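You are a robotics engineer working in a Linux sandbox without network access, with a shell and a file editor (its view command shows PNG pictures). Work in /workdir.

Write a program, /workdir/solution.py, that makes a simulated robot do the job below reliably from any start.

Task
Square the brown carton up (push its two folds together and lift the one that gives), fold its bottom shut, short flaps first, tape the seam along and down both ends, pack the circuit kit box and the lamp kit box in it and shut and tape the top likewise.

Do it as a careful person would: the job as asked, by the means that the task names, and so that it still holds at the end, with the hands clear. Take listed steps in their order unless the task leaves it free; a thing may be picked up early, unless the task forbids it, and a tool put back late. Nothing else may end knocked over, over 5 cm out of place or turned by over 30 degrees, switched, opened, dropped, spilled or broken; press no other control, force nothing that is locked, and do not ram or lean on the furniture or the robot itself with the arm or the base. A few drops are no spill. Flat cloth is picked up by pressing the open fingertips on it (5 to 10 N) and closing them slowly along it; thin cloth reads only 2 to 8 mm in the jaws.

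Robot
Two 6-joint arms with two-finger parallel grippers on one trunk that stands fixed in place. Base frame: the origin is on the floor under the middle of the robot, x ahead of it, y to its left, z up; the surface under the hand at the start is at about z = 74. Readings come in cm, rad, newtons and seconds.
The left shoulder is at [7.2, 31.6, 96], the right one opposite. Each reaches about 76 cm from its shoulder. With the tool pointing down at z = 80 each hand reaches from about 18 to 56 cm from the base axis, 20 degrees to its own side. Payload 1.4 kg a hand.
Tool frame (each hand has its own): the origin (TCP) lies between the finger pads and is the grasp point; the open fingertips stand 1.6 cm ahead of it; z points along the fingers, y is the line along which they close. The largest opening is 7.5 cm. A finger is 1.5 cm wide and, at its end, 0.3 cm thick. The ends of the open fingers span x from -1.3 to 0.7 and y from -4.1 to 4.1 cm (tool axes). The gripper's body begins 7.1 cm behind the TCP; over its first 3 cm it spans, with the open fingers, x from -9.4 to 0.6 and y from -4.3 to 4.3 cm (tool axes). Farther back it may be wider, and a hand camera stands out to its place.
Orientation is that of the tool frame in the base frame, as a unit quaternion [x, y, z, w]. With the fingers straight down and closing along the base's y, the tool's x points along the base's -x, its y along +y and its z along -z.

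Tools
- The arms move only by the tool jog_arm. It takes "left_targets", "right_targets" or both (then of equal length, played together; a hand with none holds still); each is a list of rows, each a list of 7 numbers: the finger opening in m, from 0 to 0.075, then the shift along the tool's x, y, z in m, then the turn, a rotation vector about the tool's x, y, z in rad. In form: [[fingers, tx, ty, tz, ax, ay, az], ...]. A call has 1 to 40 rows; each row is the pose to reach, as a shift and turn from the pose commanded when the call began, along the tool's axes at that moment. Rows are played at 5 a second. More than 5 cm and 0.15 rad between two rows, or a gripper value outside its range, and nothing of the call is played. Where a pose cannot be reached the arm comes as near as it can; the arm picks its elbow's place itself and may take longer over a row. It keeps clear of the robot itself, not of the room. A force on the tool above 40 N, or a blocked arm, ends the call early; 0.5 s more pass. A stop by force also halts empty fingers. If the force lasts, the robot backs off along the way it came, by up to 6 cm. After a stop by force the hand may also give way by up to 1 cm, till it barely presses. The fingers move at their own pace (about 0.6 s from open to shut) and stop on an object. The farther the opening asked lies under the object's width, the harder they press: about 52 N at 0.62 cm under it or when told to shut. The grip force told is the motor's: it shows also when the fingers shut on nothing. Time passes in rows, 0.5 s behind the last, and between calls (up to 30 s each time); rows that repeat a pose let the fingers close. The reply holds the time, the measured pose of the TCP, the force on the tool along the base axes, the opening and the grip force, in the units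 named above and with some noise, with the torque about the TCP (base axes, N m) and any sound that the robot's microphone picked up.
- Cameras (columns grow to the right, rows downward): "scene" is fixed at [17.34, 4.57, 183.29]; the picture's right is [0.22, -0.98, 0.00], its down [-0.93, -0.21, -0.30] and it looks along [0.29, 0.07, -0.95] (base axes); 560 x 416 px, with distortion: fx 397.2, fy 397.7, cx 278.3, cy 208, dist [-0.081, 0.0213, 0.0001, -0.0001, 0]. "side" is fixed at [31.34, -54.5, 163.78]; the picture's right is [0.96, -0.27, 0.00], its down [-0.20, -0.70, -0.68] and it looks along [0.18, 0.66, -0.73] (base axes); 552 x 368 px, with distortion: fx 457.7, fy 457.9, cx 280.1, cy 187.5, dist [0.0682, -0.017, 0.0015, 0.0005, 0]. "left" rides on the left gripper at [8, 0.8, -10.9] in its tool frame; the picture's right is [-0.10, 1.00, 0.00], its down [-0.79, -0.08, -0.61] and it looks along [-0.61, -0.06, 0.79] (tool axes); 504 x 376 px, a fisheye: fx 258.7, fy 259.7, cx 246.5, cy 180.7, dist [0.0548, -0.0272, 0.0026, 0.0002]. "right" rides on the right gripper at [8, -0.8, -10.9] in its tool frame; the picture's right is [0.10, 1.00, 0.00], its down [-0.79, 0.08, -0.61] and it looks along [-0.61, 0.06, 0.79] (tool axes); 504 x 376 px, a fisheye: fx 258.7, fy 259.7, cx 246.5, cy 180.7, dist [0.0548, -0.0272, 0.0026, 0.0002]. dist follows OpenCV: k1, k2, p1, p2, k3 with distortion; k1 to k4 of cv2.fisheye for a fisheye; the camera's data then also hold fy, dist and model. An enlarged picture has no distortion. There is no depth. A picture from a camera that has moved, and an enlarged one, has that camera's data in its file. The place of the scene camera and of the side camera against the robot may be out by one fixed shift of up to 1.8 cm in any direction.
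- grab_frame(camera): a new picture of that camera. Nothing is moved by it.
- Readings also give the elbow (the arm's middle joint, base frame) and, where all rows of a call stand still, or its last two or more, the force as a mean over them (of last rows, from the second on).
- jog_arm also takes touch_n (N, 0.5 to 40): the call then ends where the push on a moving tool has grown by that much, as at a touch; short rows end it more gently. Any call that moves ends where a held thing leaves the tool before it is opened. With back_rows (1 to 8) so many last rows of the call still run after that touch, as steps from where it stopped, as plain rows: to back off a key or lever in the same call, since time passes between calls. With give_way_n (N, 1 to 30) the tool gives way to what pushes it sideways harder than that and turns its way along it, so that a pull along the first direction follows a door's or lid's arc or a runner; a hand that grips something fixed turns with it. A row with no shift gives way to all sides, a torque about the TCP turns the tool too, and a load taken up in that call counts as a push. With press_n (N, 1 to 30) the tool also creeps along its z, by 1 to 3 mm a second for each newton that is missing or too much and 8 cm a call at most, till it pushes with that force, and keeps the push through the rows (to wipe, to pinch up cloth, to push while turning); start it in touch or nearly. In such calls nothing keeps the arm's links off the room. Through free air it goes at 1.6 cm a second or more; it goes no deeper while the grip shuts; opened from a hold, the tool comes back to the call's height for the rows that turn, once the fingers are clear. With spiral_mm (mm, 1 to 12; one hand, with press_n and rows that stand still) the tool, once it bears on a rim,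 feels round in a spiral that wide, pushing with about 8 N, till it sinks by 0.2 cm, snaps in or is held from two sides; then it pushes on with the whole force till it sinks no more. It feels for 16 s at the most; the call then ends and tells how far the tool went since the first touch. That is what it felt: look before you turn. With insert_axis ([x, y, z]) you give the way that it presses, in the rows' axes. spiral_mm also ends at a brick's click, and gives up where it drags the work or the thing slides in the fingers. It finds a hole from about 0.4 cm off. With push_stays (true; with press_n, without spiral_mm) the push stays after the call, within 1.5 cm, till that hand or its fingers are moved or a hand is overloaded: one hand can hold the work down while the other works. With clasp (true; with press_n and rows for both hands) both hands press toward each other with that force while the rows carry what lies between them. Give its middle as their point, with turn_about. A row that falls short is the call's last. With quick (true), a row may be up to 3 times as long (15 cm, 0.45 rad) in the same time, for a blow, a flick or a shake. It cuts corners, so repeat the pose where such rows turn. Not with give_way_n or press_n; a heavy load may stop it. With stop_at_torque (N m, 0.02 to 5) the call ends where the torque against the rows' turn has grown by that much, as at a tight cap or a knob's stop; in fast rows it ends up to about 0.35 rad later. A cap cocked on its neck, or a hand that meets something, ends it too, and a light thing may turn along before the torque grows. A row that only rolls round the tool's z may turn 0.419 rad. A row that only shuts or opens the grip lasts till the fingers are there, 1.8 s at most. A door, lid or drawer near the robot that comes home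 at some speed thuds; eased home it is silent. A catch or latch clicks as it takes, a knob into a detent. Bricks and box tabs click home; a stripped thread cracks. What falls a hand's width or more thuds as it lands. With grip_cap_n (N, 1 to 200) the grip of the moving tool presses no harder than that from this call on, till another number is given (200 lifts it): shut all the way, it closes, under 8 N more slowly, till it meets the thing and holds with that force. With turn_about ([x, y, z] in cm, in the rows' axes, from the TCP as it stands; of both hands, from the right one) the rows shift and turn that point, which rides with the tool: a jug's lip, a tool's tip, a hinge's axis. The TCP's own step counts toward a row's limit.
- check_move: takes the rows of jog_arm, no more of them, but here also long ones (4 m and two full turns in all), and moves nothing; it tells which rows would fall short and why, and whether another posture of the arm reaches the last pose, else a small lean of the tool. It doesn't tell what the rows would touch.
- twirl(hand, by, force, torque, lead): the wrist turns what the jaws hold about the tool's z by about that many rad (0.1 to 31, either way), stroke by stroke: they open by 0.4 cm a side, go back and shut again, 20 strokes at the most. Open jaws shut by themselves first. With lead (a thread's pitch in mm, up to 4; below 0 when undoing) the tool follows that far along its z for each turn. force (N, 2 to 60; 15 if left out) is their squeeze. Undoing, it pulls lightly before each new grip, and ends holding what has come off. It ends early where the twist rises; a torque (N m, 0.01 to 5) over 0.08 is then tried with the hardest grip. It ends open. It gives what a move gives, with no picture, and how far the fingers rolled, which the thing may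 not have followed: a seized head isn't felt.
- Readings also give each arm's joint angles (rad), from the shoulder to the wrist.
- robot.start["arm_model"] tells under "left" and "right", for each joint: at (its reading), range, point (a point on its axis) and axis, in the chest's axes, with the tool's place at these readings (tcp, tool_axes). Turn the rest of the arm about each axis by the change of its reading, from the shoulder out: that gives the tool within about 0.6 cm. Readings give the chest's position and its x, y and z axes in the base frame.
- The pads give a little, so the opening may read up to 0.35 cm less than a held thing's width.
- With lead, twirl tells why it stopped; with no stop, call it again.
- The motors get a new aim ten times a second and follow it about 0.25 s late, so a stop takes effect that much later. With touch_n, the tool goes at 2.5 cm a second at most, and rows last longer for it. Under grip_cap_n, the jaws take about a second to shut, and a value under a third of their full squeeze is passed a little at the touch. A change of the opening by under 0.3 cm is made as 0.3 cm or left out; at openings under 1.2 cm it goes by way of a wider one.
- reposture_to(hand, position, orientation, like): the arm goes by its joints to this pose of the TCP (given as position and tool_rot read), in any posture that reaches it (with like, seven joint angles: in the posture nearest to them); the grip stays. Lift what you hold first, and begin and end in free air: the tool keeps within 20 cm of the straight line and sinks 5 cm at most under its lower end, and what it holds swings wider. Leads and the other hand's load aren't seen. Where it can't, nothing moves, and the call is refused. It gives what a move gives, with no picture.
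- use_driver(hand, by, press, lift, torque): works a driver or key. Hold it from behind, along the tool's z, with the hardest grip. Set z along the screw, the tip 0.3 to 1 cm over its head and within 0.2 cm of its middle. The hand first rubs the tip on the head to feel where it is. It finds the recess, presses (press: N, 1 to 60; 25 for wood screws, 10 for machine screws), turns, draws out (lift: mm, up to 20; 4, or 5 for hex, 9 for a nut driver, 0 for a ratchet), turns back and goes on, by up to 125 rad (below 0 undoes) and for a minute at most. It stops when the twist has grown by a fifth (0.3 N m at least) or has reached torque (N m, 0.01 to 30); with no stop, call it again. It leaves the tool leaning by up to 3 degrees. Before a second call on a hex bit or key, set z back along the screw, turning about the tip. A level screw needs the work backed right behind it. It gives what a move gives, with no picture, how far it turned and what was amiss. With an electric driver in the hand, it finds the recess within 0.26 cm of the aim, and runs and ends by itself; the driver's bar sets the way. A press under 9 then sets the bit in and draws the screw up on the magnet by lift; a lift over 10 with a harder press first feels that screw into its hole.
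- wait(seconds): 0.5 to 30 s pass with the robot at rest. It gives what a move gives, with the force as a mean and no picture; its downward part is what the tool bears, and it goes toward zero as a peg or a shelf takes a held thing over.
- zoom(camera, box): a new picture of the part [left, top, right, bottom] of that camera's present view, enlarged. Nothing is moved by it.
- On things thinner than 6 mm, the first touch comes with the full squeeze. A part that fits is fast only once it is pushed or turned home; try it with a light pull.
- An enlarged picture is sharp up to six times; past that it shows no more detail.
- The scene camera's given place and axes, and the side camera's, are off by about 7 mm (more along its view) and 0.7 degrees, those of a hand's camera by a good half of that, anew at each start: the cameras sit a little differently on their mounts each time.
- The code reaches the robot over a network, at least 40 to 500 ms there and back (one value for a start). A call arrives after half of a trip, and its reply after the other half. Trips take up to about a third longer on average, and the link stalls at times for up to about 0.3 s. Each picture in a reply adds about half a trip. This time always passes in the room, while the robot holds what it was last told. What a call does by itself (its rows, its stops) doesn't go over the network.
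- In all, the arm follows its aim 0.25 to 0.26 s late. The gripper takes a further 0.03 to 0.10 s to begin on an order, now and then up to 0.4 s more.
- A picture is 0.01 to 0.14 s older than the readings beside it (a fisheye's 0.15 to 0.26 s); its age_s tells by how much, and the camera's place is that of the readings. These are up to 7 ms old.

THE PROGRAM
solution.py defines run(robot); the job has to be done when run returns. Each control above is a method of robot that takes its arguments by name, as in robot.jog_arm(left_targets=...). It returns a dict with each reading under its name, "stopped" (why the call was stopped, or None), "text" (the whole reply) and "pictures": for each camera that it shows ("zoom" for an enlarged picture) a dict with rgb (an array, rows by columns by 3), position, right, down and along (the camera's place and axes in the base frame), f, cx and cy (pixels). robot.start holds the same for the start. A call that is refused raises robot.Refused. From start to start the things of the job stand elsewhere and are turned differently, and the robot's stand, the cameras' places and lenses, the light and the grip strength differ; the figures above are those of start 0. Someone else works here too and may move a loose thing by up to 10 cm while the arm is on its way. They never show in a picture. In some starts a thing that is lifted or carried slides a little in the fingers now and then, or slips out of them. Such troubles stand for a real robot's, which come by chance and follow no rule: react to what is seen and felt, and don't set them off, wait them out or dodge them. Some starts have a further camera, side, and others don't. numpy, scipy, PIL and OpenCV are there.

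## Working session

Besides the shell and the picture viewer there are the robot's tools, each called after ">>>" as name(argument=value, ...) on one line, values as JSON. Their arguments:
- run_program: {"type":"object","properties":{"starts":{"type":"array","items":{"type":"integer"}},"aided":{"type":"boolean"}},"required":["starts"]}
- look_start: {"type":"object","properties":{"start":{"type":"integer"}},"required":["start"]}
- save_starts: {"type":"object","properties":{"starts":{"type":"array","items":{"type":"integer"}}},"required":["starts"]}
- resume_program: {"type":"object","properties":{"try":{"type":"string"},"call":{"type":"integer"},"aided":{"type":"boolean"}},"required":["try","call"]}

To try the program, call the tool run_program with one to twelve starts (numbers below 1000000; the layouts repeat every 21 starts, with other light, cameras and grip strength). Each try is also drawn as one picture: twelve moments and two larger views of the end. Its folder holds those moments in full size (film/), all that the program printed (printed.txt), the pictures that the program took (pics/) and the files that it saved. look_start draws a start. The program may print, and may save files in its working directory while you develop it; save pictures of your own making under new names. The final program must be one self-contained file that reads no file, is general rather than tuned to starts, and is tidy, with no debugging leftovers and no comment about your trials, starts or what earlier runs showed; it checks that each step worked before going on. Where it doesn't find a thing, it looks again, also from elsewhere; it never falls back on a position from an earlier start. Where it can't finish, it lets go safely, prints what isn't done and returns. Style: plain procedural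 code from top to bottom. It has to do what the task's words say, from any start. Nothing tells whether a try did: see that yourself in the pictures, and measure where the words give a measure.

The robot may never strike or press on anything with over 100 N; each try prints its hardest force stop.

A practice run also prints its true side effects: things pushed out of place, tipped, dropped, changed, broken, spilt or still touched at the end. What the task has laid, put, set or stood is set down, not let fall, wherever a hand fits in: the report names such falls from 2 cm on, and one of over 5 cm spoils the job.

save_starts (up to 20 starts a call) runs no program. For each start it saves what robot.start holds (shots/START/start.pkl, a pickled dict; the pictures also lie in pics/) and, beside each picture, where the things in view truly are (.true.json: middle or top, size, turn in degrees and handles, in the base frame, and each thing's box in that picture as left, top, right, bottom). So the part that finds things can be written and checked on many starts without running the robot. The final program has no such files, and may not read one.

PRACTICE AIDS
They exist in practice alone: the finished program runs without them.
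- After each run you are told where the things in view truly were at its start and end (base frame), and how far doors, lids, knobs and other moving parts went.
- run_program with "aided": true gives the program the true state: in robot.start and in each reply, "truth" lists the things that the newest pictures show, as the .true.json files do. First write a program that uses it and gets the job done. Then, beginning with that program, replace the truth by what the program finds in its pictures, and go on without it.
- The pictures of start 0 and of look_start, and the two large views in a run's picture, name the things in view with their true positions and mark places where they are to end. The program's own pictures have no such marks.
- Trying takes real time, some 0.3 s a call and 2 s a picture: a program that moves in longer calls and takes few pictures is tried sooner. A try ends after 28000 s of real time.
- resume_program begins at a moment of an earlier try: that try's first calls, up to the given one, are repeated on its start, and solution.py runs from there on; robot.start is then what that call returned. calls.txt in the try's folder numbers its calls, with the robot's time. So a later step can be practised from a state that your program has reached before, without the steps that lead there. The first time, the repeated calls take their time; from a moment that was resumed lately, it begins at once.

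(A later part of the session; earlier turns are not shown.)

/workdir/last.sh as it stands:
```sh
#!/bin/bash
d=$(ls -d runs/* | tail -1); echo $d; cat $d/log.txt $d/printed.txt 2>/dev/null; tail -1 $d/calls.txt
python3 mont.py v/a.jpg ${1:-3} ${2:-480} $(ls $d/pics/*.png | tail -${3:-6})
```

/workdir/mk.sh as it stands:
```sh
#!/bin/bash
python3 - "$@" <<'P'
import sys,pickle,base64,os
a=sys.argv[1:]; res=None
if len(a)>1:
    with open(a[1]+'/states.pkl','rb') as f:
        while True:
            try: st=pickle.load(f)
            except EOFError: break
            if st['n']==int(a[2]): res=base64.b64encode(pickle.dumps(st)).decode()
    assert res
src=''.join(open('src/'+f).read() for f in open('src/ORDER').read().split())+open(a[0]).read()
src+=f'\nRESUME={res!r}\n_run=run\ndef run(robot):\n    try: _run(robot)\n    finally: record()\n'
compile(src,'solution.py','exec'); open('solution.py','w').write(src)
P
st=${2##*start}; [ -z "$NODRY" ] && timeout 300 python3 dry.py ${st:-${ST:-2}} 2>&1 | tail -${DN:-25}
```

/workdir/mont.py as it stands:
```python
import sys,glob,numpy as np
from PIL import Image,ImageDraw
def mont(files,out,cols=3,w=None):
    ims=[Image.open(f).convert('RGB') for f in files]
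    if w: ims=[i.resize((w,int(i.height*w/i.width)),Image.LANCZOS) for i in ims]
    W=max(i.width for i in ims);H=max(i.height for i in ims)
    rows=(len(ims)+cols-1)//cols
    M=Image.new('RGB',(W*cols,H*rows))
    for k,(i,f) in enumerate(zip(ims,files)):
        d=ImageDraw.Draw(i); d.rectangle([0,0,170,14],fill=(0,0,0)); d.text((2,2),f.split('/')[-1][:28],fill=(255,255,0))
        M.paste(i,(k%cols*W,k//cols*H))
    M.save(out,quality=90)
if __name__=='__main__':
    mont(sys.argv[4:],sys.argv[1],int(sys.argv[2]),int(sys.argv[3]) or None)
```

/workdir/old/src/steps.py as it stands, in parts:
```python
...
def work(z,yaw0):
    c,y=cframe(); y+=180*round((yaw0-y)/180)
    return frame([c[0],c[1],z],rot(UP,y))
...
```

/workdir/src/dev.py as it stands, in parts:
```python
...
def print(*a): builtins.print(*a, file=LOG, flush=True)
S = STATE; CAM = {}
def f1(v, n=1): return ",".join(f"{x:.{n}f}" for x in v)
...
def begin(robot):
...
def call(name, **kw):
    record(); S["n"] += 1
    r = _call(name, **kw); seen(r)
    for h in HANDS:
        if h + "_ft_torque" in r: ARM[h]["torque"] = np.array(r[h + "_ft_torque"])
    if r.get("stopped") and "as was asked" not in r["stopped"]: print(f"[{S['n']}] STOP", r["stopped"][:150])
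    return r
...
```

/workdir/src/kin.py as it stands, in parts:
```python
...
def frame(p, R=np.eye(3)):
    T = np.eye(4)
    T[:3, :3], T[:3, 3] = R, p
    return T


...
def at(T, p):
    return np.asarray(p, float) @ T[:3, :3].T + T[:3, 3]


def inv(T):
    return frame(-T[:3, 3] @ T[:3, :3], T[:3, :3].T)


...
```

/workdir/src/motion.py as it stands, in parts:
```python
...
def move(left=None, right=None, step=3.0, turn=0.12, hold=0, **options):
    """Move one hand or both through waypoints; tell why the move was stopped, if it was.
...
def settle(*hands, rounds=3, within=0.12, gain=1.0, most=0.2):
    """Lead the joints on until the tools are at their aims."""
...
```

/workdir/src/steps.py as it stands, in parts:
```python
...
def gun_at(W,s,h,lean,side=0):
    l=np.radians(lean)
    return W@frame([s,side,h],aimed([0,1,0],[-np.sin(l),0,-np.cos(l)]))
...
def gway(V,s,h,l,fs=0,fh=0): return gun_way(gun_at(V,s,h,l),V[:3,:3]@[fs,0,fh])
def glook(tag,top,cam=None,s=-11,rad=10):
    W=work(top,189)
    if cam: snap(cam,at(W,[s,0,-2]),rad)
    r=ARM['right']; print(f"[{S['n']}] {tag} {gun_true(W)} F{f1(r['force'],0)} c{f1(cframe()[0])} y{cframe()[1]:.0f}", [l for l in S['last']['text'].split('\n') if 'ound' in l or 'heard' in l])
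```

```bash
cd /workdir; ./last.sh 3 500 6 2>&1 | grep -v '^ *File\|^    [a-zW~]\|^ *$'
```

```text
runs/047_start2
[142] landed L 38.9,-9.9,93.3 e-0.3,-0.2,-0.3/3 F-1,1,9 g4.8 
     c 43.5,-9.2,86.6 y-170 t90 wall 89 89 bottom(lrfb) 90 90 89 87 top(lrfb) 0 0 1 1
      dq 0.4,-1.9,0.4,-4.4,2.7,-0.1 trim 0.0,1.0,1.2,3.0,-5.6,0.0 tau -0.04,-4.53,-3.03,-0.79,0.78,0.06
[148] grip R 49.5,-33.3,76.9 e0.2,-0.1,0.0/0 F-2,0,-0 g2.2 
[149] lifted R 48.9,-33.2,86.2 e-0.4,0.0,-0.7/2 F1,-0,-8 g2.2 
      dq 0.2,1.3,-0.2,2.5,-1.6,-0.4 trim 0.0,-0.2,-0.3,-1.0,0.9,0.1 tau -0.15,3.39,2.46,0.74,-0.33,-0.03
[-0.12  0.28 -0.01]
[150] ready roller true -13.1,0.1,-3.8 l27 read -14.0,0.9,-2.7 l27 F-11,2,-7 c43.5,-9.2,86.6 y-170 []
[151] wall roller true -13.1,0.1,-3.8 l27 read -13.7,0.7,-2.7 l26 F-1,2,-7 c43.5,-9.2,86.7 y-170 []
[152] up roller true -12.6,0.7,-0.7 l27 read -13.3,0.9,0.5 l26 F6,-0,-0 c43.3,-9.2,86.6 y-169 []
[154] over roller true -7.7,-0.2,1.2 l28 read -8.3,0.3,2.2 l27 F8,-1,1 c43.3,-9.2,86.6 y-169 []
[155] press roller true -7.9,-0.6,1.1 l29 read -8.4,0.3,1.8 l27 F0,-1,8 c43.3,-9.2,86.6 y-169 ['heard: rip']
[155]  L 38.9,-9.8,93.2 e-0.2,-0.1,-0.4/3 F-1,1,8 g4.8 
     c 43.3,-9.2,86.6 y-169 t90 wall 89 89 bottom(lrfb) 90 90 90 90 top(lrfb) 0 0 1 1
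[157] left off roller true -7.8,-0.6,1.1 l29 read -8.4,0.3,1.8 l27 F-4,0,3 c43.3,-9.2,86.6 y-169 []
[158] top roller true -1.3,0.1,1.1 l42 read -1.4,0.9,1.7 l41 F4,0,5 c43.3,-9.2,86.6 y-169 ['heard: rip, rip, rip']
[159] top roller true 7.4,0.3,1.1 l49 read 7.4,1.1,1.7 l46 F1,1,5 c43.3,-9.2,86.6 y-169 ['heard: rip, rip, rip']
[162] held roller true 7.6,-0.2,1.1 l49 read 7.5,0.3,1.7 l47 F1,-1,5 c43.5,-9.8,86.6 y-169 []
     c 43.5,-9.8,86.6 y-169 t90 wall 89 89 bottom(lrfb) 90 90 90 90 top(lrfb) 0 0 -5 6
[163] corner roller true 13.7,0.1,-2.9 l49 read 13.3,1.1,-2.1 l48 F-0,2,-2 c43.5,-9.9,86.6 y-169 ['heard: rip']
[165] down roller true 12.4,0.1,-5.6 l51 read 12.3,1.2,-4.9 l50 F-1,-2,-2 c43.5,-9.9,86.6 y-169 []
[167] tilt roller true 14.2,-0.6,-8.6 l36 read 13.8,0.2,-7.5 l35 F-4,-0,-6 c43.5,-9.9,86.6 y-169 []
[169] tilt roller true 15.8,-1.2,-8.0 l25 read 15.2,-0.5,-6.8 l23 F-7,-1,-4 c43.6,-9.9,86.6 y-169 []
[171] tilt roller true 17.4,-1.8,-7.1 l14 read 16.2,-0.9,-5.7 l13 F-10,-3,0 c44.0,-9.9,86.6 y-169 []
[173] tilt roller true 18.5,-2.2,-5.7 l3 read 17.1,-1.6,-4.4 l2 F-9,-4,5 c44.0,-9.9,86.6 y-169 []
173 340.0 s zoom
```

View /workdir/v/a.jpg

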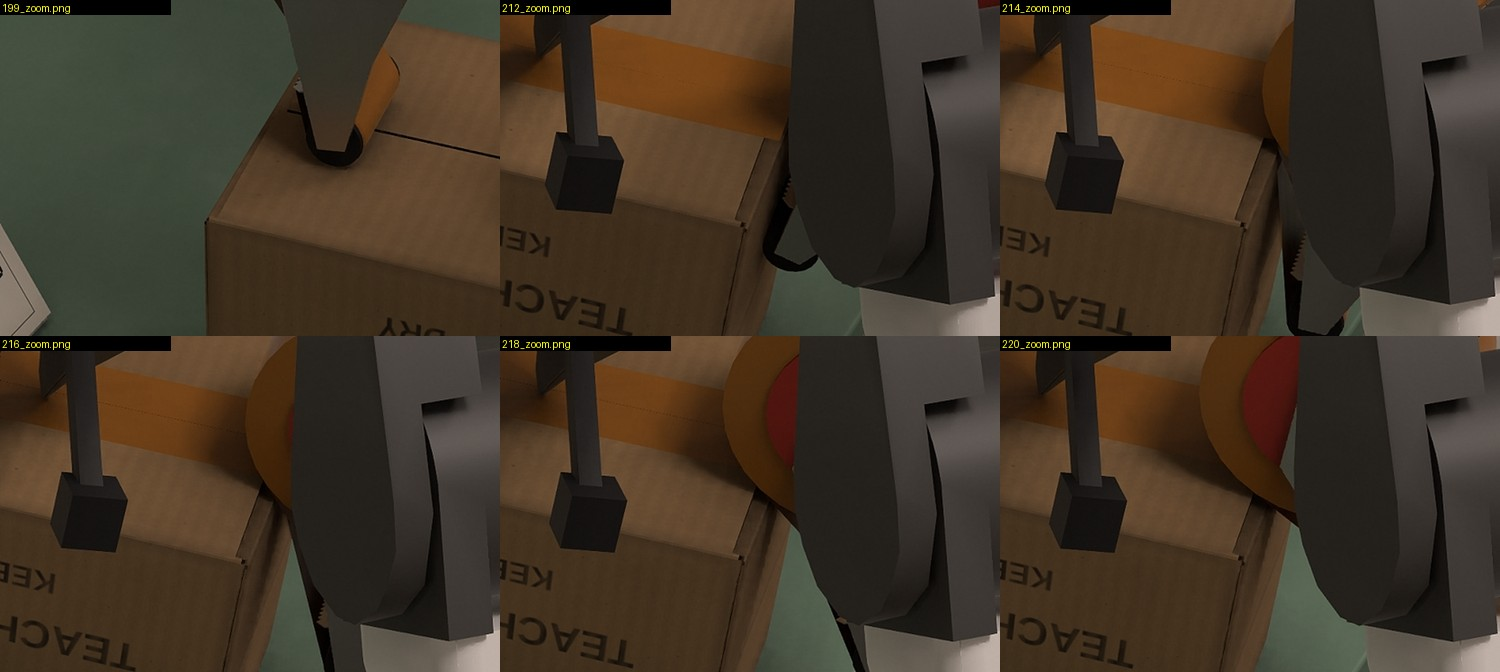

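```bash
cd /workdir
cat >> src/steps.py <<'E'
def gtrue(W):
    g=S['truth']['red tape gun']; c,h=(at(inv(W),p) for p in (g['centre'],g['handles'][0]))
    d=h-c; l=np.degrees(np.arctan2(d[0],d[2]))-9.8; G=gun_at(np.eye(4),0,0,l)
    r=c-at(G,[-14.15,5.2,0]); r[1]=c[1]-d[1]*14.15/9.3; G[:3,3]=r
    return G
E
cat > e33.py <<'E'
def run(robot):
    begin(robot); W=work(91.9,189); V=W@frame([-.3,1.0,.85]); n=W[:3,:3]
    print(list(S['last'].keys()))
    def go(G,tag,cam=None):
        move(right=(G@Q,None,None),step=.4,turn=.05,hold=1); t=S['last']['text']; settle('right',rounds=1,within=.3); glook(tag,91.9,cam,11)
        g=gtrue(work(91.9,189)); print('     blade',f1(at(g,[-1.2,2.5,0])),'roll',f1(at(g,[-10.7,6.2,0])),[l for l in t.split('\n') if 'heard' in l])
    go(gun_at(V,12.6,-1.5,50),'up'); go(gun_at(V,12.1,-2.6,50),'wall')
    for l,h in ((38,-2.6),(30,-2.8),(22,-3.0),(14,-3.2),(6,-3.4),(6,-4.4)):
        G=gun_at(V,0,0,l); b=at(G,[-1.2,2.5,0])-G[:3,3]
        G[:3,3]=at(V,[11.3,0,h])-b
        go(G,'tilt','side' if l<30 else None)
E
./mk.sh e33.py runs/047_start2 163
```

```text
!! [172] right margin 6.5 clear 19.3 [  2.   3. 104.  82.  54.  72.]
!! [174] right margin 7.2 clear 20.1 [  2.   3. 105.  81.  54.  72.]
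dry ok, calls to 176
```

>>> resume_program(try="runs/047_start2", call=163, aided=true)

```text
start 2: the program ran to its end; ended at 349 s after 18 calls; force stops 0; side effects: carton front bottom is still touched; tape gun is still touched; picture: runs/048_start2/film.png
truly, at the start (base frame, cm): brown carton middle [48.0, 4.7, 74.2], turned -104.0 degrees; circuit kit box middle [49.1, 32.3, 77.2], turned 18.0 degrees; brown carton inside top [43.6, 5.8, 81.8], turned -104.0 degrees; lamp kit box middle [45.8, 46.6, 77.2], turned -130.0 degrees; red tape gun middle [54.0, -29.7, 76.9], turned 16.0 degrees; brown carton right bottom flap middle [35.2, -11.1, 74.4], turned to -0.0 degrees (shut 90.0, open 0.0); brown carton right wall middle [43.4, -13.2, 74.4], turned to 2.0 degrees (shut 90.0, open 0.0); brown carton back bottom flap middle [35.7, -7.6, 75.1], turned to 0.0 degrees (shut 90.0, open 0.0); brown carton back wall middle [44.3, -9.8, 75.1], turned to 178.0 degrees (shut 90.0, open 0.0); brown carton back top flap middle [52.9, -12.0, 75.1], turned to 0.0 degrees (shut 90.0, open 0.0); scrap tray middle [56.5, -63.0, 75.5], turned -90.0 degrees
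truly, at the end (base frame, cm): brown carton middle [42.2, -2.4, 86.6], turned -169.0 degrees; circuit kit box middle [49.1, 32.3, 77.2], turned 18.0 degrees; brown carton inside top [43.7, -9.9, 91.1], turned -169.0 degrees; lamp kit box middle [45.8, 46.6, 77.2], turned -130.0 degrees; brown carton front bottom flap middle [43.0, -6.1, 91.7], turned to 90.3 degrees (shut 90.0, open 0.0); brown carton back bottom flap middle [44.1, -13.8, 91.6], turned to 90.4 degrees (shut 90.0, open 0.0); brown carton left bottom flap middle [50.8, -8.5, 91.3], turned to 90.0 degrees (shut 90.0, open 0.0); brown carton right bottom flap middle [36.3, -11.5, 91.3], turned to 90.0 degrees (shut 90.0, open 0.0); red tape gun middle [31.3, -11.8, 101.5], turned 62.0 degrees; brown carton back wall middle [44.9, -17.5, 86.6], turned to 91.4 degrees (shut 90.0, open 0.0); brown carton right wall middle [32.6, -12.1, 86.6], turned to 88.6 degrees (shut 90.0, open 0.0); brown carton front top flap middle [42.2, -2.0, 77.7], turned to -5.3 degrees (shut 90.0, open 0.0); brown carton left top flap middle [54.5, -7.8, 78.1], turned to 0.0 degrees (shut 90.0, open 0.0); brown carton right top flap middle [32.6, -12.1, 78.1], turned to 0.0 degrees (shut 90.0, open 0.0); carton leaflet middle [76.5, 13.9, 87.3], turned -89.0 degrees
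truly, parts that move: brown carton right bottom flap turns from 90 (shut) to 0 (open) degrees: -0 at the start, -0 to 90 on the way, 90 at the end; brown carton right wall turns from 90 (shut) to 0 (open) degrees: 2 at the start, 2 to 88.7 on the way, 88.6 at the end; brown carton back bottom flap turns from 90 (shut) to 0 (open) degrees: 0 at the start, 0 to 90.4 on the way, 90.4 at the end; brown carton back wall turns from 90 (shut) to 0 (open) degrees: 178 at the start, 91.3 to 178 on the way, 91.4 at the end; brown carton back top flap turns from 90 (shut) to 0 (open) degrees: 0 at the start, -0.2 to 6.7 on the way, 6.7 at the end; brown carton front bottom flap turns from 90 (shut) to 0 (open) degrees: 45.6 at the start, 45.6 to 90.3 on the way, 90.3 at the end; brown carton left bottom flap turns from 90 (shut) to 0 (open) degrees: 88.3 at the start, 88.3 to 90 on the way, 90 at the end; brown carton right top flap turns from 90 (shut) to 0 (open) degrees: 0 at the start, 0 to 0 on the way, 0 at the end
```

```bash
cd /workdir; ./last.sh 2 500 4 2>&1 | grep -v '^ *File\|^    [a-zW~]\|^ *$'
```

```text
runs/048_start2
['stopped', 'text', 't', 'left_position', 'left_tool_rot', 'left_force', 'left_ft_torque', 'left_finger_gap', 'left_gripper_force', 'left_joint angles', 'left_elbow', 'right_position', 'right_tool_rot', 'right_force', 'right_ft_torque', 'right_finger_gap', 'right_gripper_force', 'right_joint angles', 'right_elbow', "right joints allow a turn about the tool's z of", 'chest position', 'chest axes', 'heard', 'truth', 'pictures', 'arm_model']
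[165] up roller true 12.8,0.2,-1.7 l51 read 12.3,1.3,-0.8 l50 F1,2,-6 c43.5,-9.9,86.6 y-169 []
     blade 12.1,0.2,1.0 roll 17.1,0.2,9.9 []
[166] wall roller true 12.5,0.3,-2.7 l51 read 12.1,1.0,-1.9 l50 F-1,-2,-2 c43.5,-9.9,86.6 y-169 []
     blade 11.8,0.3,-0.0 roll 16.8,0.3,8.9 []
[168] tilt roller true 12.8,0.2,-5.3 l39 read 12.3,0.9,-4.1 l38 F-4,-0,-7 c43.5,-9.9,86.6 y-169 []
     blade 11.6,0.2,-2.8 roll 14.7,0.2,6.9 []
[169] tilt roller true 13.2,0.2,-5.3 l31 read 12.5,0.9,-4.1 l30 F3,-3,-2 c43.5,-9.9,86.6 y-169 []
     blade 11.7,0.2,-3.0 roll 13.4,0.2,7.0 []
[172] tilt roller true 13.9,-0.1,-5.4 l23 read 13.1,0.6,-4.0 l21 F-5,-0,-4 c43.5,-9.9,86.6 y-169 []
     blade 12.0,-0.1,-3.3 roll 12.3,-0.1,6.9 []
[175] tilt roller true 15.4,-0.4,-5.1 l13 read 14.1,0.4,-3.8 l12 F1,-3,4 c43.5,-9.9,86.6 y-169 []
     blade 13.2,-0.4,-3.4 roll 11.6,-0.4,6.7 []
!! [175] right margin 6.5 clear 19.3 [  2.   3. 104.  82.  54.  72.]
!! [176] right margin 6.5 clear 20.8 [  2.   3. 104.  82.  54.  72.]
[178] tilt roller true 16.3,-0.6,-4.5 l4 read 14.7,0.1,-3.2 l3 F-10,-2,8 c43.5,-9.9,86.6 y-169 []
     blade 13.9,-0.6,-3.2 roll 10.8,-0.6,6.5 []
!! [178] right margin 7.2 clear 20.1 [  2.   3. 105.  81.  54.  72.]
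[181] tilt roller true 16.8,-1.1,-4.8 l3 read 15.1,-0.8,-3.7 l3 F-9,-4,18 c43.5,-9.9,86.6 y-169 []
     blade 14.4,-1.1,-3.5 roll 11.2,-1.1,6.2 []
181 349.3 s zoom
```

View /workdir/v/a.jpg

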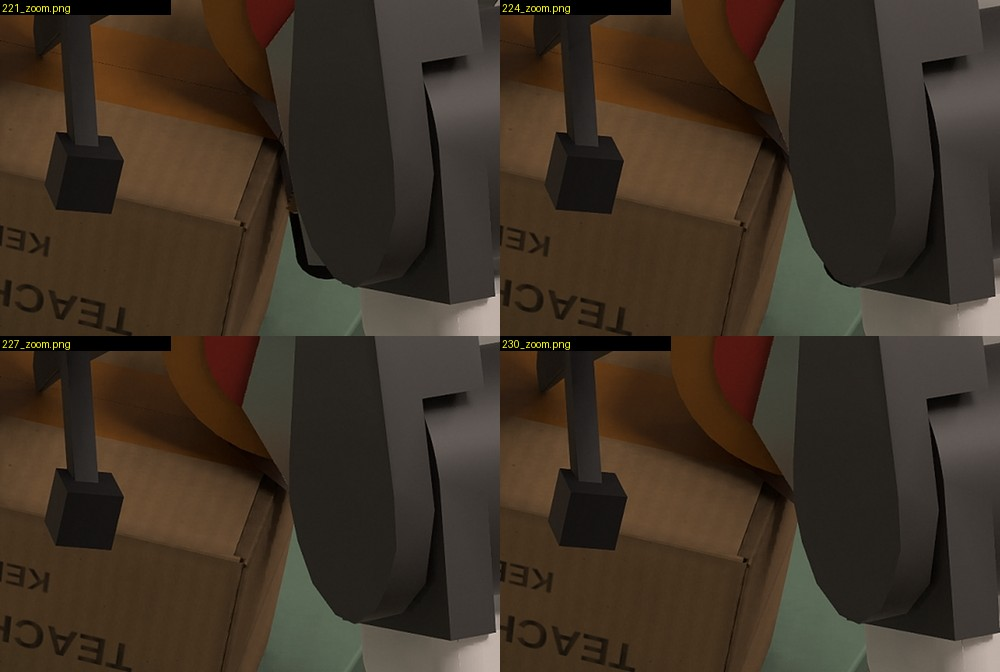

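```bash
cd /workdir; cat rect.py; ls -t v | head -20; grep -l "gun" runs/0[0-3]*/solution.py | head -20 | tr '\n' ' '; for d in runs/00* runs/01*; do echo -n "$d:$(ls $d/pics 2>/dev/null | grep -c zoom.png) "; done
```

```text
# rect.py out pic.png x y yaw z half_x half_y [px/cm] : metric top view at height z with grid
import sys,json,numpy as np,cv2
def rect(pic,x,y,yaw,z,hx,hy,s=30,x0=0):
    j=json.load(open(pic[:-4]+'.json')); im=cv2.imread(pic)
    a=np.radians(yaw); ex=np.array([np.cos(a),np.sin(a),0]); ey=np.array([-np.sin(a),np.cos(a),0])
    U,V=np.meshgrid(np.arange(-hx,hx,1/s)+x0,-np.arange(-hy,hy,1/s))
    P=np.array([x,y,z])+U[...,None]*ex+V[...,None]*ey-j['position']
    w=P@j['along']; out=cv2.remap(im,(j['cx']+j['f']*(P@j['right'])/w).astype('f4'),(j['cy']+j['f']*(P@j['down'])/w).astype('f4'),cv2.INTER_CUBIC)
    out=cv2.convertScaleAbs(out,alpha=1.6)
    for u in range(int(x0-hx),int(x0+hx)+1):
        for v in range(-int(hy),int(hy)+1):
            c=(int((u-x0+hx)*s),int((hy-v)*s)); cv2.circle(out,c,2 if u%5==0 and v%5==0 else 1,(255,255,0) if u%5==0 or v%5==0 else (255,255,255),-1)
            if u%5==0 and v%5==0: cv2.putText(out,f'{u},{v}',(c[0]+3,c[1]-3),0,.4,(0,255,255),1)
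    return out
if __name__=='__main__':
    cv2.imwrite(sys.argv[1],rect(sys.argv[2],*map(float,sys.argv[3:])))
a.jpg
ba.pkl
tracks.pkl
b.jpg
sheet1.png
sheet0.png
runs/012_start2/solution.py runs/017_start9/solution.py runs/021_start2/solution.py runs/024_start2/solution.py runs/025_start2/solution.py runs/026_start2/solution.py runs/027_start2/solution.py runs/028_start2/solution.py runs/029_start2/solution.py runs/030_start2/solution.py runs/031_start2/solution.py runs/032_start2/solution.py runs/033_start2/solution.py runs/034_start2/solution.py runs/035_start2/solution.py runs/036_start2/solution.py runs/037_start2/solution.py runs/038_start2/solution.py runs/039_start2/solution.py runs/002_start1:0 runs/003_start0:14 runs/005_start3:4 runs/006_start3:8 runs/007_start3:7 runs/008_start3:7 runs/009_start3:6 runs/010_start2:10 runs/011_start2:0 runs/012_start2:4 runs/013_start2:5 runs/014_start2:6 runs/015_start2:2 runs/016_start2:8 runs/017_start9:2 runs/018_start2:5 runs/019_start2:0 
```

```bash
cd /workdir; python3 mont.py v/a.jpg 5 320 runs/003_start0/pics/*zoom.png runs/017_start9/pics/*zoom.png runs/005_start3/pics/*zoom.png; tail -20 runs/017_start9/solution.py | cut -c1-250 | head -14
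```

```text
        err = {h: np.asarray(p) - S["pose"][h][:3, 3] for h, p in want.items()}
        if max(np.abs(e).max() for e in err.values()) < tol: break
        move(**{h: shift(h, e) for h, e in err.items()}, step=.5, hold=2)
def gunframe():
    g=S['truth']['red tape gun']; return frame(g['centre'],rot(UP,g['yaw']))
def run(robot):
    begin(robot); G=gunframe(); print(S['truth']['red tape gun'])
    for eye,tg in (([11,0,24],[11,0,0]),([-3,0,32],[-3,0,0]),([-2,13,14],[12,0,0])):
        best=None
        for roll in range(0,360,15):
            T=cam_pose('right',at(G,eye)+[-.01,0,0],at(G,tg),roll); m=margin('right',T)
            if balls('right',T,7.5)[:,2].min()>84 and (best is None or m>best[0]): best=(m,T,roll)
        print(best[0],best[2])
        resync('right',best[1]); call('wait',seconds=.6); snap('right',at(G,tg),6 if tg[0]>0 else 18)
```

View /workdir/v/a.jpg

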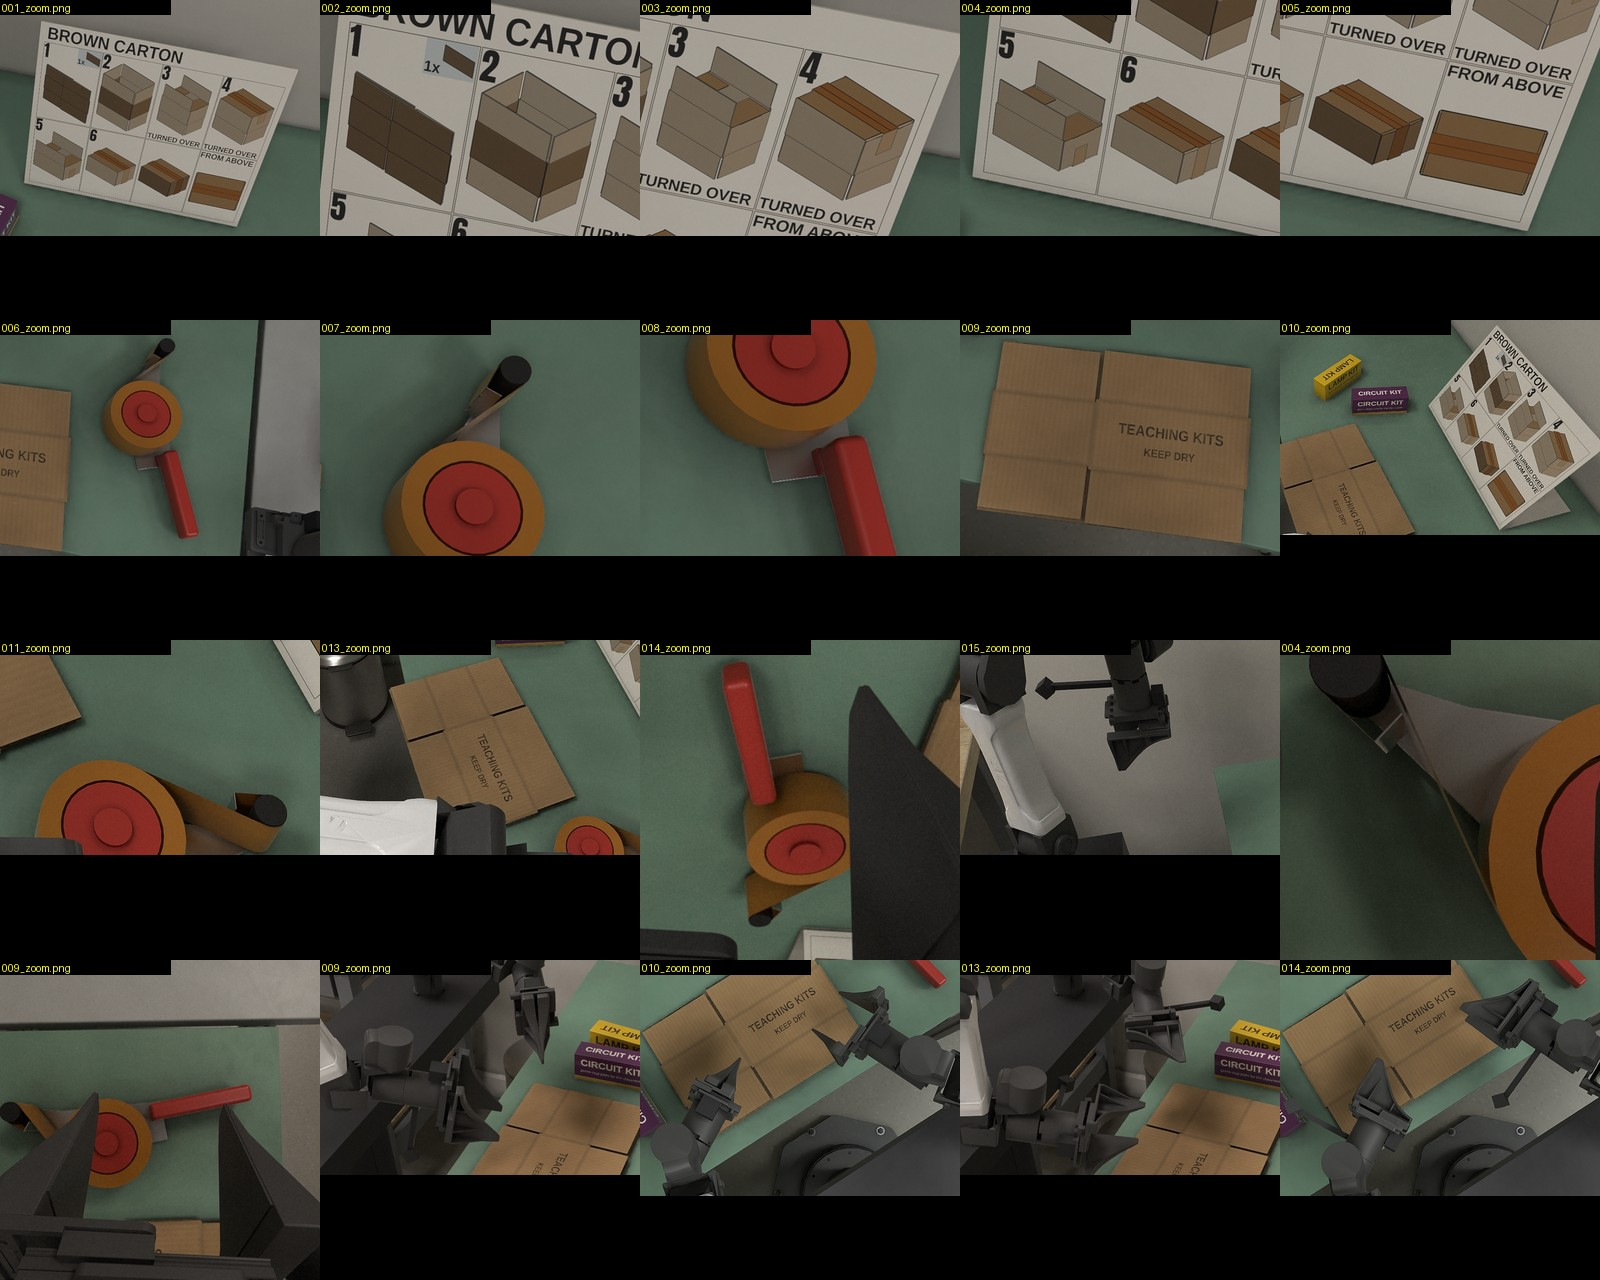

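```bash
cd /workdir; python3 - <<'E'
import cv2,numpy as np
a=cv2.imread('runs/017_start9/pics/004_zoom.png'); b=cv2.imread('runs/003_start0/pics/007_zoom.png'); c=cv2.imread('runs/003_start0/pics/011_zoom.png'); d=cv2.imread('runs/045_start2/pics/224_zoom.png')
print(a.shape,b.shape,c.shape,d.shape)
def crop(i,x0,y0,x1,y1,g):
    H,W=i.shape[:2]; o=i[int(y0*H):int(y1*H),int(x0*W):int(x1*W)]; o=cv2.resize(o,(int(520*o.shape[1]/o.shape[0]),520),interpolation=cv2.INTER_CUBIC); return (255*(o/255.)**g).astype('u1')
cv2.imwrite('v/a.jpg',np.hstack([crop(a,0,0,.8,.8,.55),crop(b,.3,.1,.75,.65,.55),crop(d,.25,0,.6,.6,.55)]))
E
```

```text
(504, 504, 3) (414, 560, 3) (372, 552, 3) (372, 552, 3)
```

View /workdir/v/a.jpg

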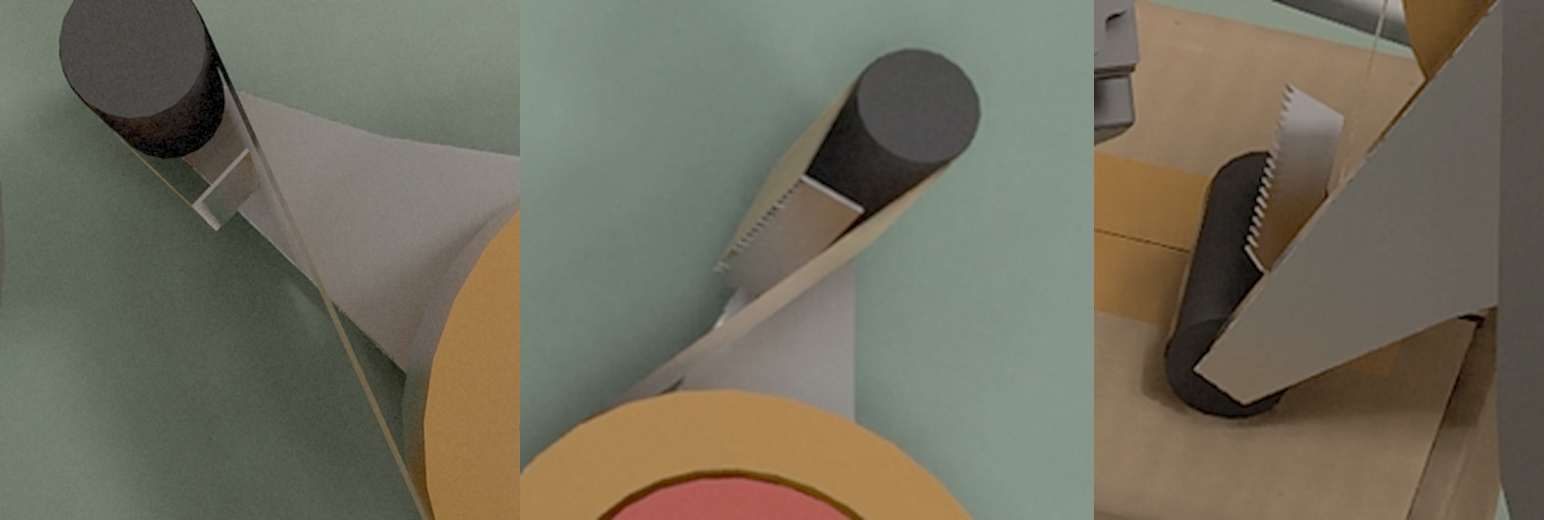

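```bash
cd /workdir; python3 - <<'E'
s=open('src/dev.py').read()
s=s.replace("""    if r.get("stopped") and""","""    if r.get("heard"): print(f"[{S['n']}] heard", r["heard"])
    if r.get("stopped") and""")
open('src/dev.py','w').write(s)
s=open('src/steps.py').read()
s=s.replace(""", [l for l in S['last']['text'].split('\\n') if 'ound' in l or 'heard' in l])""",")")
open('src/steps.py','w').write(s)
E
cat runs/048_start2/calls.txt | tail -5; ls runs/048_start2
cat > e34.py <<'E'
def run(robot):
    begin(robot); W=work(91.9,189); V=W@frame([-.3,1.0,.85]); n=W[:3,:3]
    move(right=gway(V,16,-4,25),step=.4,turn=.05,hold=1); glook('out',91.9)
    move(right=gway(V,17,0,45),step=.4,turn=.05,hold=1); glook('out',91.9,'side',11)
    move(right=gway(V,17,3,45,0,0),step=.4,turn=.05,hold=1); glook('out',91.9,'scene',11)
E
./mk.sh e34.py runs/048_start2 181
```

```text
177 346.2 s jog_arm
178 346.3 s zoom
179 347.9 s jog_arm
180 349.2 s jog_arm
181 349.3 s zoom
calls.txt
film
film.png
log.txt
pics
printed.txt
solution.py
states.pkl
!! [182] right margin -4.3 clear 15.0 [-17. -41. 134.  92.  65.  33.]
!! [184] right margin -10.0 clear 15.4 [-16. -40. 127.  98.  65.  33.]
dry ok, calls to 186
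```

>>> resume_program(try="runs/048_start2", call=181, aided=true)

```text
start 2: the program ran to its end; ended at 363 s after 5 calls; force stops 0; side effects: carton front bottom is still touched; tape gun is still touched; picture: runs/049_start2/film.png
truly, at the start (base frame, cm): brown carton middle [48.0, 4.7, 74.2], turned -104.0 degrees; circuit kit box middle [49.1, 32.3, 77.2], turned 18.0 degrees; brown carton inside top [43.6, 5.8, 81.8], turned -104.0 degrees; lamp kit box middle [45.8, 46.6, 77.2], turned -130.0 degrees; red tape gun middle [54.0, -29.7, 76.9], turned 16.0 degrees; brown carton right bottom flap middle [35.2, -11.1, 74.4], turned to -0.0 degrees (shut 90.0, open 0.0); brown carton right wall middle [43.4, -13.2, 74.4], turned to 2.0 degrees (shut 90.0, open 0.0); brown carton back bottom flap middle [35.7, -7.6, 75.1], turned to 0.0 degrees (shut 90.0, open 0.0); brown carton back wall middle [44.3, -9.8, 75.1], turned to 178.0 degrees (shut 90.0, open 0.0); brown carton back top flap middle [52.9, -12.0, 75.1], turned to 0.0 degrees (shut 90.0, open 0.0); scrap tray middle [56.5, -63.0, 75.5], turned -90.0 degrees
truly, at the end (base frame, cm): brown carton middle [42.9, -2.4, 86.6], turned -168.0 degrees; circuit kit box middle [49.1, 32.3, 77.2], turned 18.0 degrees; brown carton inside top [44.5, -9.9, 91.1], turned -168.0 degrees; lamp kit box middle [45.8, 46.6, 77.2], turned -130.0 degrees; brown carton front bottom flap middle [43.7, -6.2, 91.7], turned to 90.3 degrees (shut 90.0, open 0.0); brown carton back bottom flap middle [45.0, -13.8, 91.7], turned to 90.2 degrees (shut 90.0, open 0.0); brown carton left bottom flap middle [51.5, -8.4, 91.3], turned to 90.0 degrees (shut 90.0, open 0.0); brown carton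 right bottom flap middle [37.1, -11.6, 91.3], turned to 90.0 degrees (shut 90.0, open 0.0); red tape gun middle [21.7, -15.3, 105.2], turned 5.0 degrees; brown carton back wall middle [45.7, -17.5, 86.6], turned to 91.4 degrees (shut 90.0, open 0.0); brown carton left wall middle [55.3, -7.7, 86.6], turned to 88.6 degrees (shut 90.0, open 0.0); brown carton right wall middle [33.4, -12.3, 86.6], turned to 88.6 degrees (shut 90.0, open 0.0); brown carton front top flap middle [42.9, -2.1, 77.8], turned to -5.0 degrees (shut 90.0, open 0.0); brown carton right top flap middle [33.4, -12.2, 78.1], turned to 0.0 degrees (shut 90.0, open 0.0); carton leaflet middle [76.5, 13.9, 87.3], turned -89.0 degrees
truly, parts that move: brown carton right bottom flap turns from 90 (shut) to 0 (open) degrees: -0 at the start, -0 to 90 on the way, 90 at the end; brown carton right wall turns from 90 (shut) to 0 (open) degrees: 2 at the start, 2 to 88.7 on the way, 88.6 at the end; brown carton back bottom flap turns from 90 (shut) to 0 (open) degrees: 0 at the start, 0 to 90.3 on the way, 90.2 at the end; brown carton back wall turns from 90 (shut) to 0 (open) degrees: 178 at the start, 91.4 to 178 on the way, 91.4 at the end; brown carton back top flap turns from 90 (shut) to 0 (open) degrees: 0 at the start, 0 to 0 on the way, 0 at the end; brown carton front bottom flap turns from 90 (shut) to 0 (open) degrees: 90.3 at the start, 90.3 to 90.3 on the way, 90.3 at the end; brown carton left bottom flap turns from 90 (shut) to 0 (open) degrees: 90 at the start, 90 to 90 on the way, 90 at the end; brown carton left wall turns from 90 (shut) to 0 (open) degrees: 88.7 at the start, 88.6 to 88.7 on the way, 88.6 at the end
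```

```bash
cd /workdir; ./last.sh 2 560 2 2>&1 | grep -v '^ *File\|^    [a-zW~]\|^ *$'
```

```text
runs/049_start2
[182] out roller true 17.2,1.5,-5.4 l24 read 16.2,1.3,-4.0 l24 F4,0,-2 c43.9,-9.9,86.6 y-168
!! [182] right margin -4.3 clear 15.0 [-17. -41. 134.  92.  65.  33.]
[184] out roller true 16.2,1.7,-0.9 l47 read 15.5,2.0,0.3 l47 F4,1,-3 c43.9,-9.9,86.6 y-168
!! [184] right margin -10.0 clear 15.4 [-16. -40. 127.  98.  65.  33.]
[186] out roller true 15.7,1.8,-0.0 l48 read 15.2,2.0,1.1 l48 F2,2,-8 c44.3,-9.9,86.6 y-168
186 362.9 s zoom
```

View /workdir/v/a.jpg

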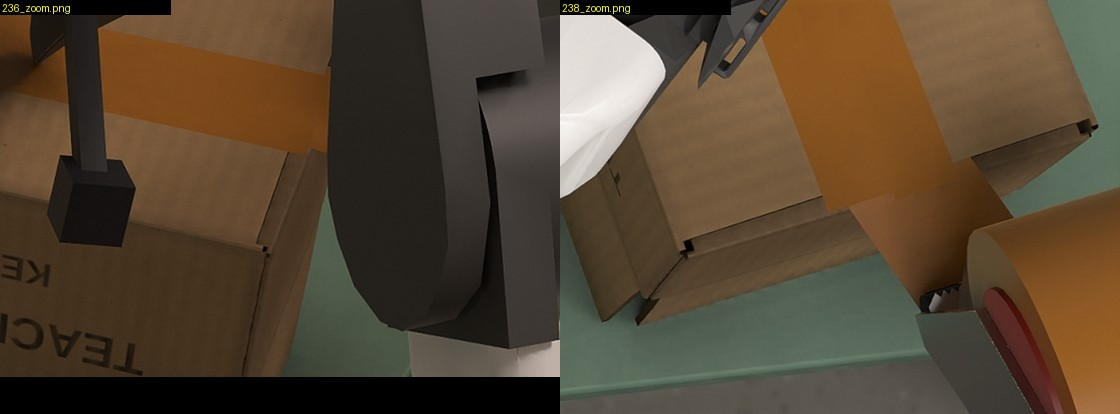

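```bash
cd /workdir; cat > e35.py <<'E'
def run(robot):
    begin(robot); W=work(91.9,189); V=W@frame([-.3,1.0,.85]); n=W[:3,:3]
    def look(tag,cam=None):
        glook(tag,91.9,cam,11); g=gtrue(work(91.9,189)); print('     blade',f1(at(g,[-1.2,2.5,0])),'corner',f1(at(inv(g),[11.2,0,0])))
    move(right=[gway(V,13,-.8,54,0,2),gway(V,12,-.8,54,-9,1)],step=.4,hold=1); look('wall')
    move(right=gway(V,12,-3.6,54,-9,-2),step=.3,hold=1); look('down','scene')
    for l in (46,40,34,28,22):
        move(right=gway(V,12+max(0,42-l)*.03,-3.8,l,-10,-1),step=.4,turn=.04,hold=1); look('tilt')
    move(right=gway(V,12.6,-5.3,24,-10,-4),step=.3,hold=1); look('pull')
    move(right=[gway(V,15,-4,30),gway(V,15,0,48)],step=.5,hold=1); look('away','scene')
E
./mk.sh e35.py runs/047_start2 163
```

```text
!! [172] right margin 5.2 clear 14.5 [-14. -42. 137.  83.  67.  39.]
dry ok, calls to 174
```

>>> resume_program(try="runs/047_start2", call=163, aided=true)

```text
start 2: the program ran to its end; ended at 350 s after 11 calls; force stops 0; side effects: carton front bottom is still touched; tape gun is still touched; picture: runs/050_start2/film.png
truly, at the start (base frame, cm): brown carton middle [48.0, 4.7, 74.2], turned -104.0 degrees; circuit kit box middle [49.1, 32.3, 77.2], turned 18.0 degrees; brown carton inside top [43.6, 5.8, 81.8], turned -104.0 degrees; lamp kit box middle [45.8, 46.6, 77.2], turned -130.0 degrees; red tape gun middle [54.0, -29.7, 76.9], turned 16.0 degrees; brown carton right bottom flap middle [35.2, -11.1, 74.4], turned to -0.0 degrees (shut 90.0, open 0.0); brown carton right wall middle [43.4, -13.2, 74.4], turned to 2.0 degrees (shut 90.0, open 0.0); brown carton back bottom flap middle [35.7, -7.6, 75.1], turned to 0.0 degrees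 (shut 90.0, open 0.0); brown carton back wall middle [44.3, -9.8, 75.1], turned to 178.0 degrees (shut 90.0, open 0.0); brown carton back top flap middle [52.9, -12.0, 75.1], turned to 0.0 degrees (shut 90.0, open 0.0); scrap tray middle [56.5, -63.0, 75.5], turned -90.0 degrees
truly, at the end (base frame, cm): brown carton middle [42.7, -2.4, 86.6], turned -168.0 degrees; circuit kit box middle [49.1, 32.3, 77.2], turned 18.0 degrees; brown carton inside top [44.3, -9.9, 91.1], turned -168.0 degrees; lamp kit box middle [45.8, 46.6, 77.2], turned -130.0 degrees; brown carton front bottom flap middle [43.5, -6.2, 91.7], turned to 90.3 degrees (shut 90.0, open 0.0); brown carton back bottom flap middle [44.8, -13.8, 91.7], turned to 89.9 degrees (shut 90.0, open 0.0); brown carton left bottom flap middle [51.3, -8.4, 91.3], turned to 90.0 degrees (shut 90.0, open 0.0); brown carton right bottom flap middle [37.0, -11.6, 91.3], turned to 90.0 degrees (shut 90.0, open 0.0); red tape gun middle [21.7, -14.5, 104.2], turned 10.0 degrees; brown carton back wall middle [45.6, -17.5, 86.6], turned to 91.4 degrees (shut 90.0, open 0.0); brown carton left wall middle [55.1, -7.7, 86.6], turned to 88.6 degrees (shut 90.0, open 0.0); brown carton right wall middle [33.2, -12.3, 86.6], turned to 88.6 degrees (shut 90.0, open 0.0); brown carton front top flap middle [42.7, -2.2, 77.8], turned to -3.3 degrees (shut 90.0, open 0.0); brown carton right top flap middle [33.2, -12.2, 78.1], turned to 0.0 degrees (shut 90.0, open 0.0); carton leaflet middle [76.5, 13.9, 87.3], turned -89.0 degrees
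truly, parts that move: brown carton right bottom flap turns from 90 (shut) to 0 (open) degrees: -0 at the start, -0 to 90 on the way, 90 at the end; brown carton right wall turns from 90 (shut) to 0 (open) degrees: 2 at the start, 2 to 88.7 on the way, 88.6 at the end; brown carton back bottom flap turns from 90 (shut) to 0 (open) degrees: 0 at the start, 0 to 90.1 on the way, 89.9 at the end; brown carton back wall turns from 90 (shut) to 0 (open) degrees: 178 at the start, 91.4 to 178 on the way, 91.4 at the end; brown carton back top flap turns from 90 (shut) to 0 (open) degrees: 0 at the start, 0 to 0 on the way, 0 at the end; brown carton front bottom flap turns from 90 (shut) to 0 (open) degrees: 90.3 at the start, 90.3 to 90.3 on the way, 90.3 at the end; brown carton left bottom flap turns from 90 (shut) to 0 (open) degrees: 90 at the start, 90 to 90 on the way, 90 at the end; brown carton left wall turns from 90 (shut) to 0 (open) degrees: 88.7 at the start, 88.6 to 88.7 on the way, 88.6 at the end
```

```bash
cd /workdir; ./last.sh 2 560 2 2>&1 | grep -v '^ *File\|^    [a-zW~]\|^ *$'
```

```text
runs/050_start2
[164] wall roller true 12.2,-0.4,-0.8 l55 read 11.8,0.8,-0.2 l54 F-3,-1,-2 c43.7,-9.9,86.6 y-168
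     blade 11.8,-0.4,1.9 corner 0.4,1.3,0.4
[166] down roller true 12.4,-0.1,-3.9 l54 read 11.9,1.0,-3.1 l54 F-1,-2,-0 c44.0,-10.1,86.6 y-168
     blade 12.1,-0.2,-1.2 corner -1.1,4.0,0.2
[167] tilt roller true 12.6,-0.3,-4.1 l47 read 12.1,0.6,-3.2 l47 F-5,-0,-7 c44.0,-10.1,86.6 y-168
     blade 11.8,-0.3,-1.5 corner -1.8,4.0,0.3
[168] heard snap
[168] tilt roller true 12.8,-0.4,-4.0 l42 read 12.0,0.6,-3.0 l41 F-7,0,-7 c44.1,-9.9,86.6 y-168
     blade 11.7,-0.4,-1.5 corner -2.0,3.8,0.4
[169] tilt roller true 13.0,-0.4,-4.1 l35 read 12.1,0.5,-2.9 l36 F-7,-0,-6 c44.1,-9.9,86.6 y-168
     blade 11.7,-0.4,-1.7 corner -2.3,3.9,0.4
[170] tilt roller true 13.1,-0.5,-4.2 l30 read 12.2,0.5,-2.9 l30 F-7,0,-7 c44.1,-9.9,86.6 y-168
     blade 11.6,-0.5,-1.9 corner -2.6,3.7,0.5
[171] tilt roller true 13.4,-0.7,-4.1 l24 read 12.3,0.4,-2.9 l24 F-8,0,-7 c44.1,-9.9,86.6 y-168
     blade 11.6,-0.7,-2.0 corner -2.9,3.7,0.7
[172] pull roller true 14.1,-0.6,-5.8 l25 read 13.1,0.5,-4.5 l24 F-2,-2,5 c44.1,-9.9,86.6 y-168
     blade 12.3,-0.6,-3.7 corner -4.1,5.1,0.6
!! [172] right margin 5.2 clear 14.5 [-14. -42. 137.  83.  67.  39.]
[174] away roller true 16.1,0.2,-1.2 l47 read 15.5,1.3,-0.2 l46 F1,1,-2 c44.2,-9.9,86.6 y-168
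     blade 15.3,0.2,1.5 corner 2.8,4.2,-0.2
174 350.2 s zoom
```

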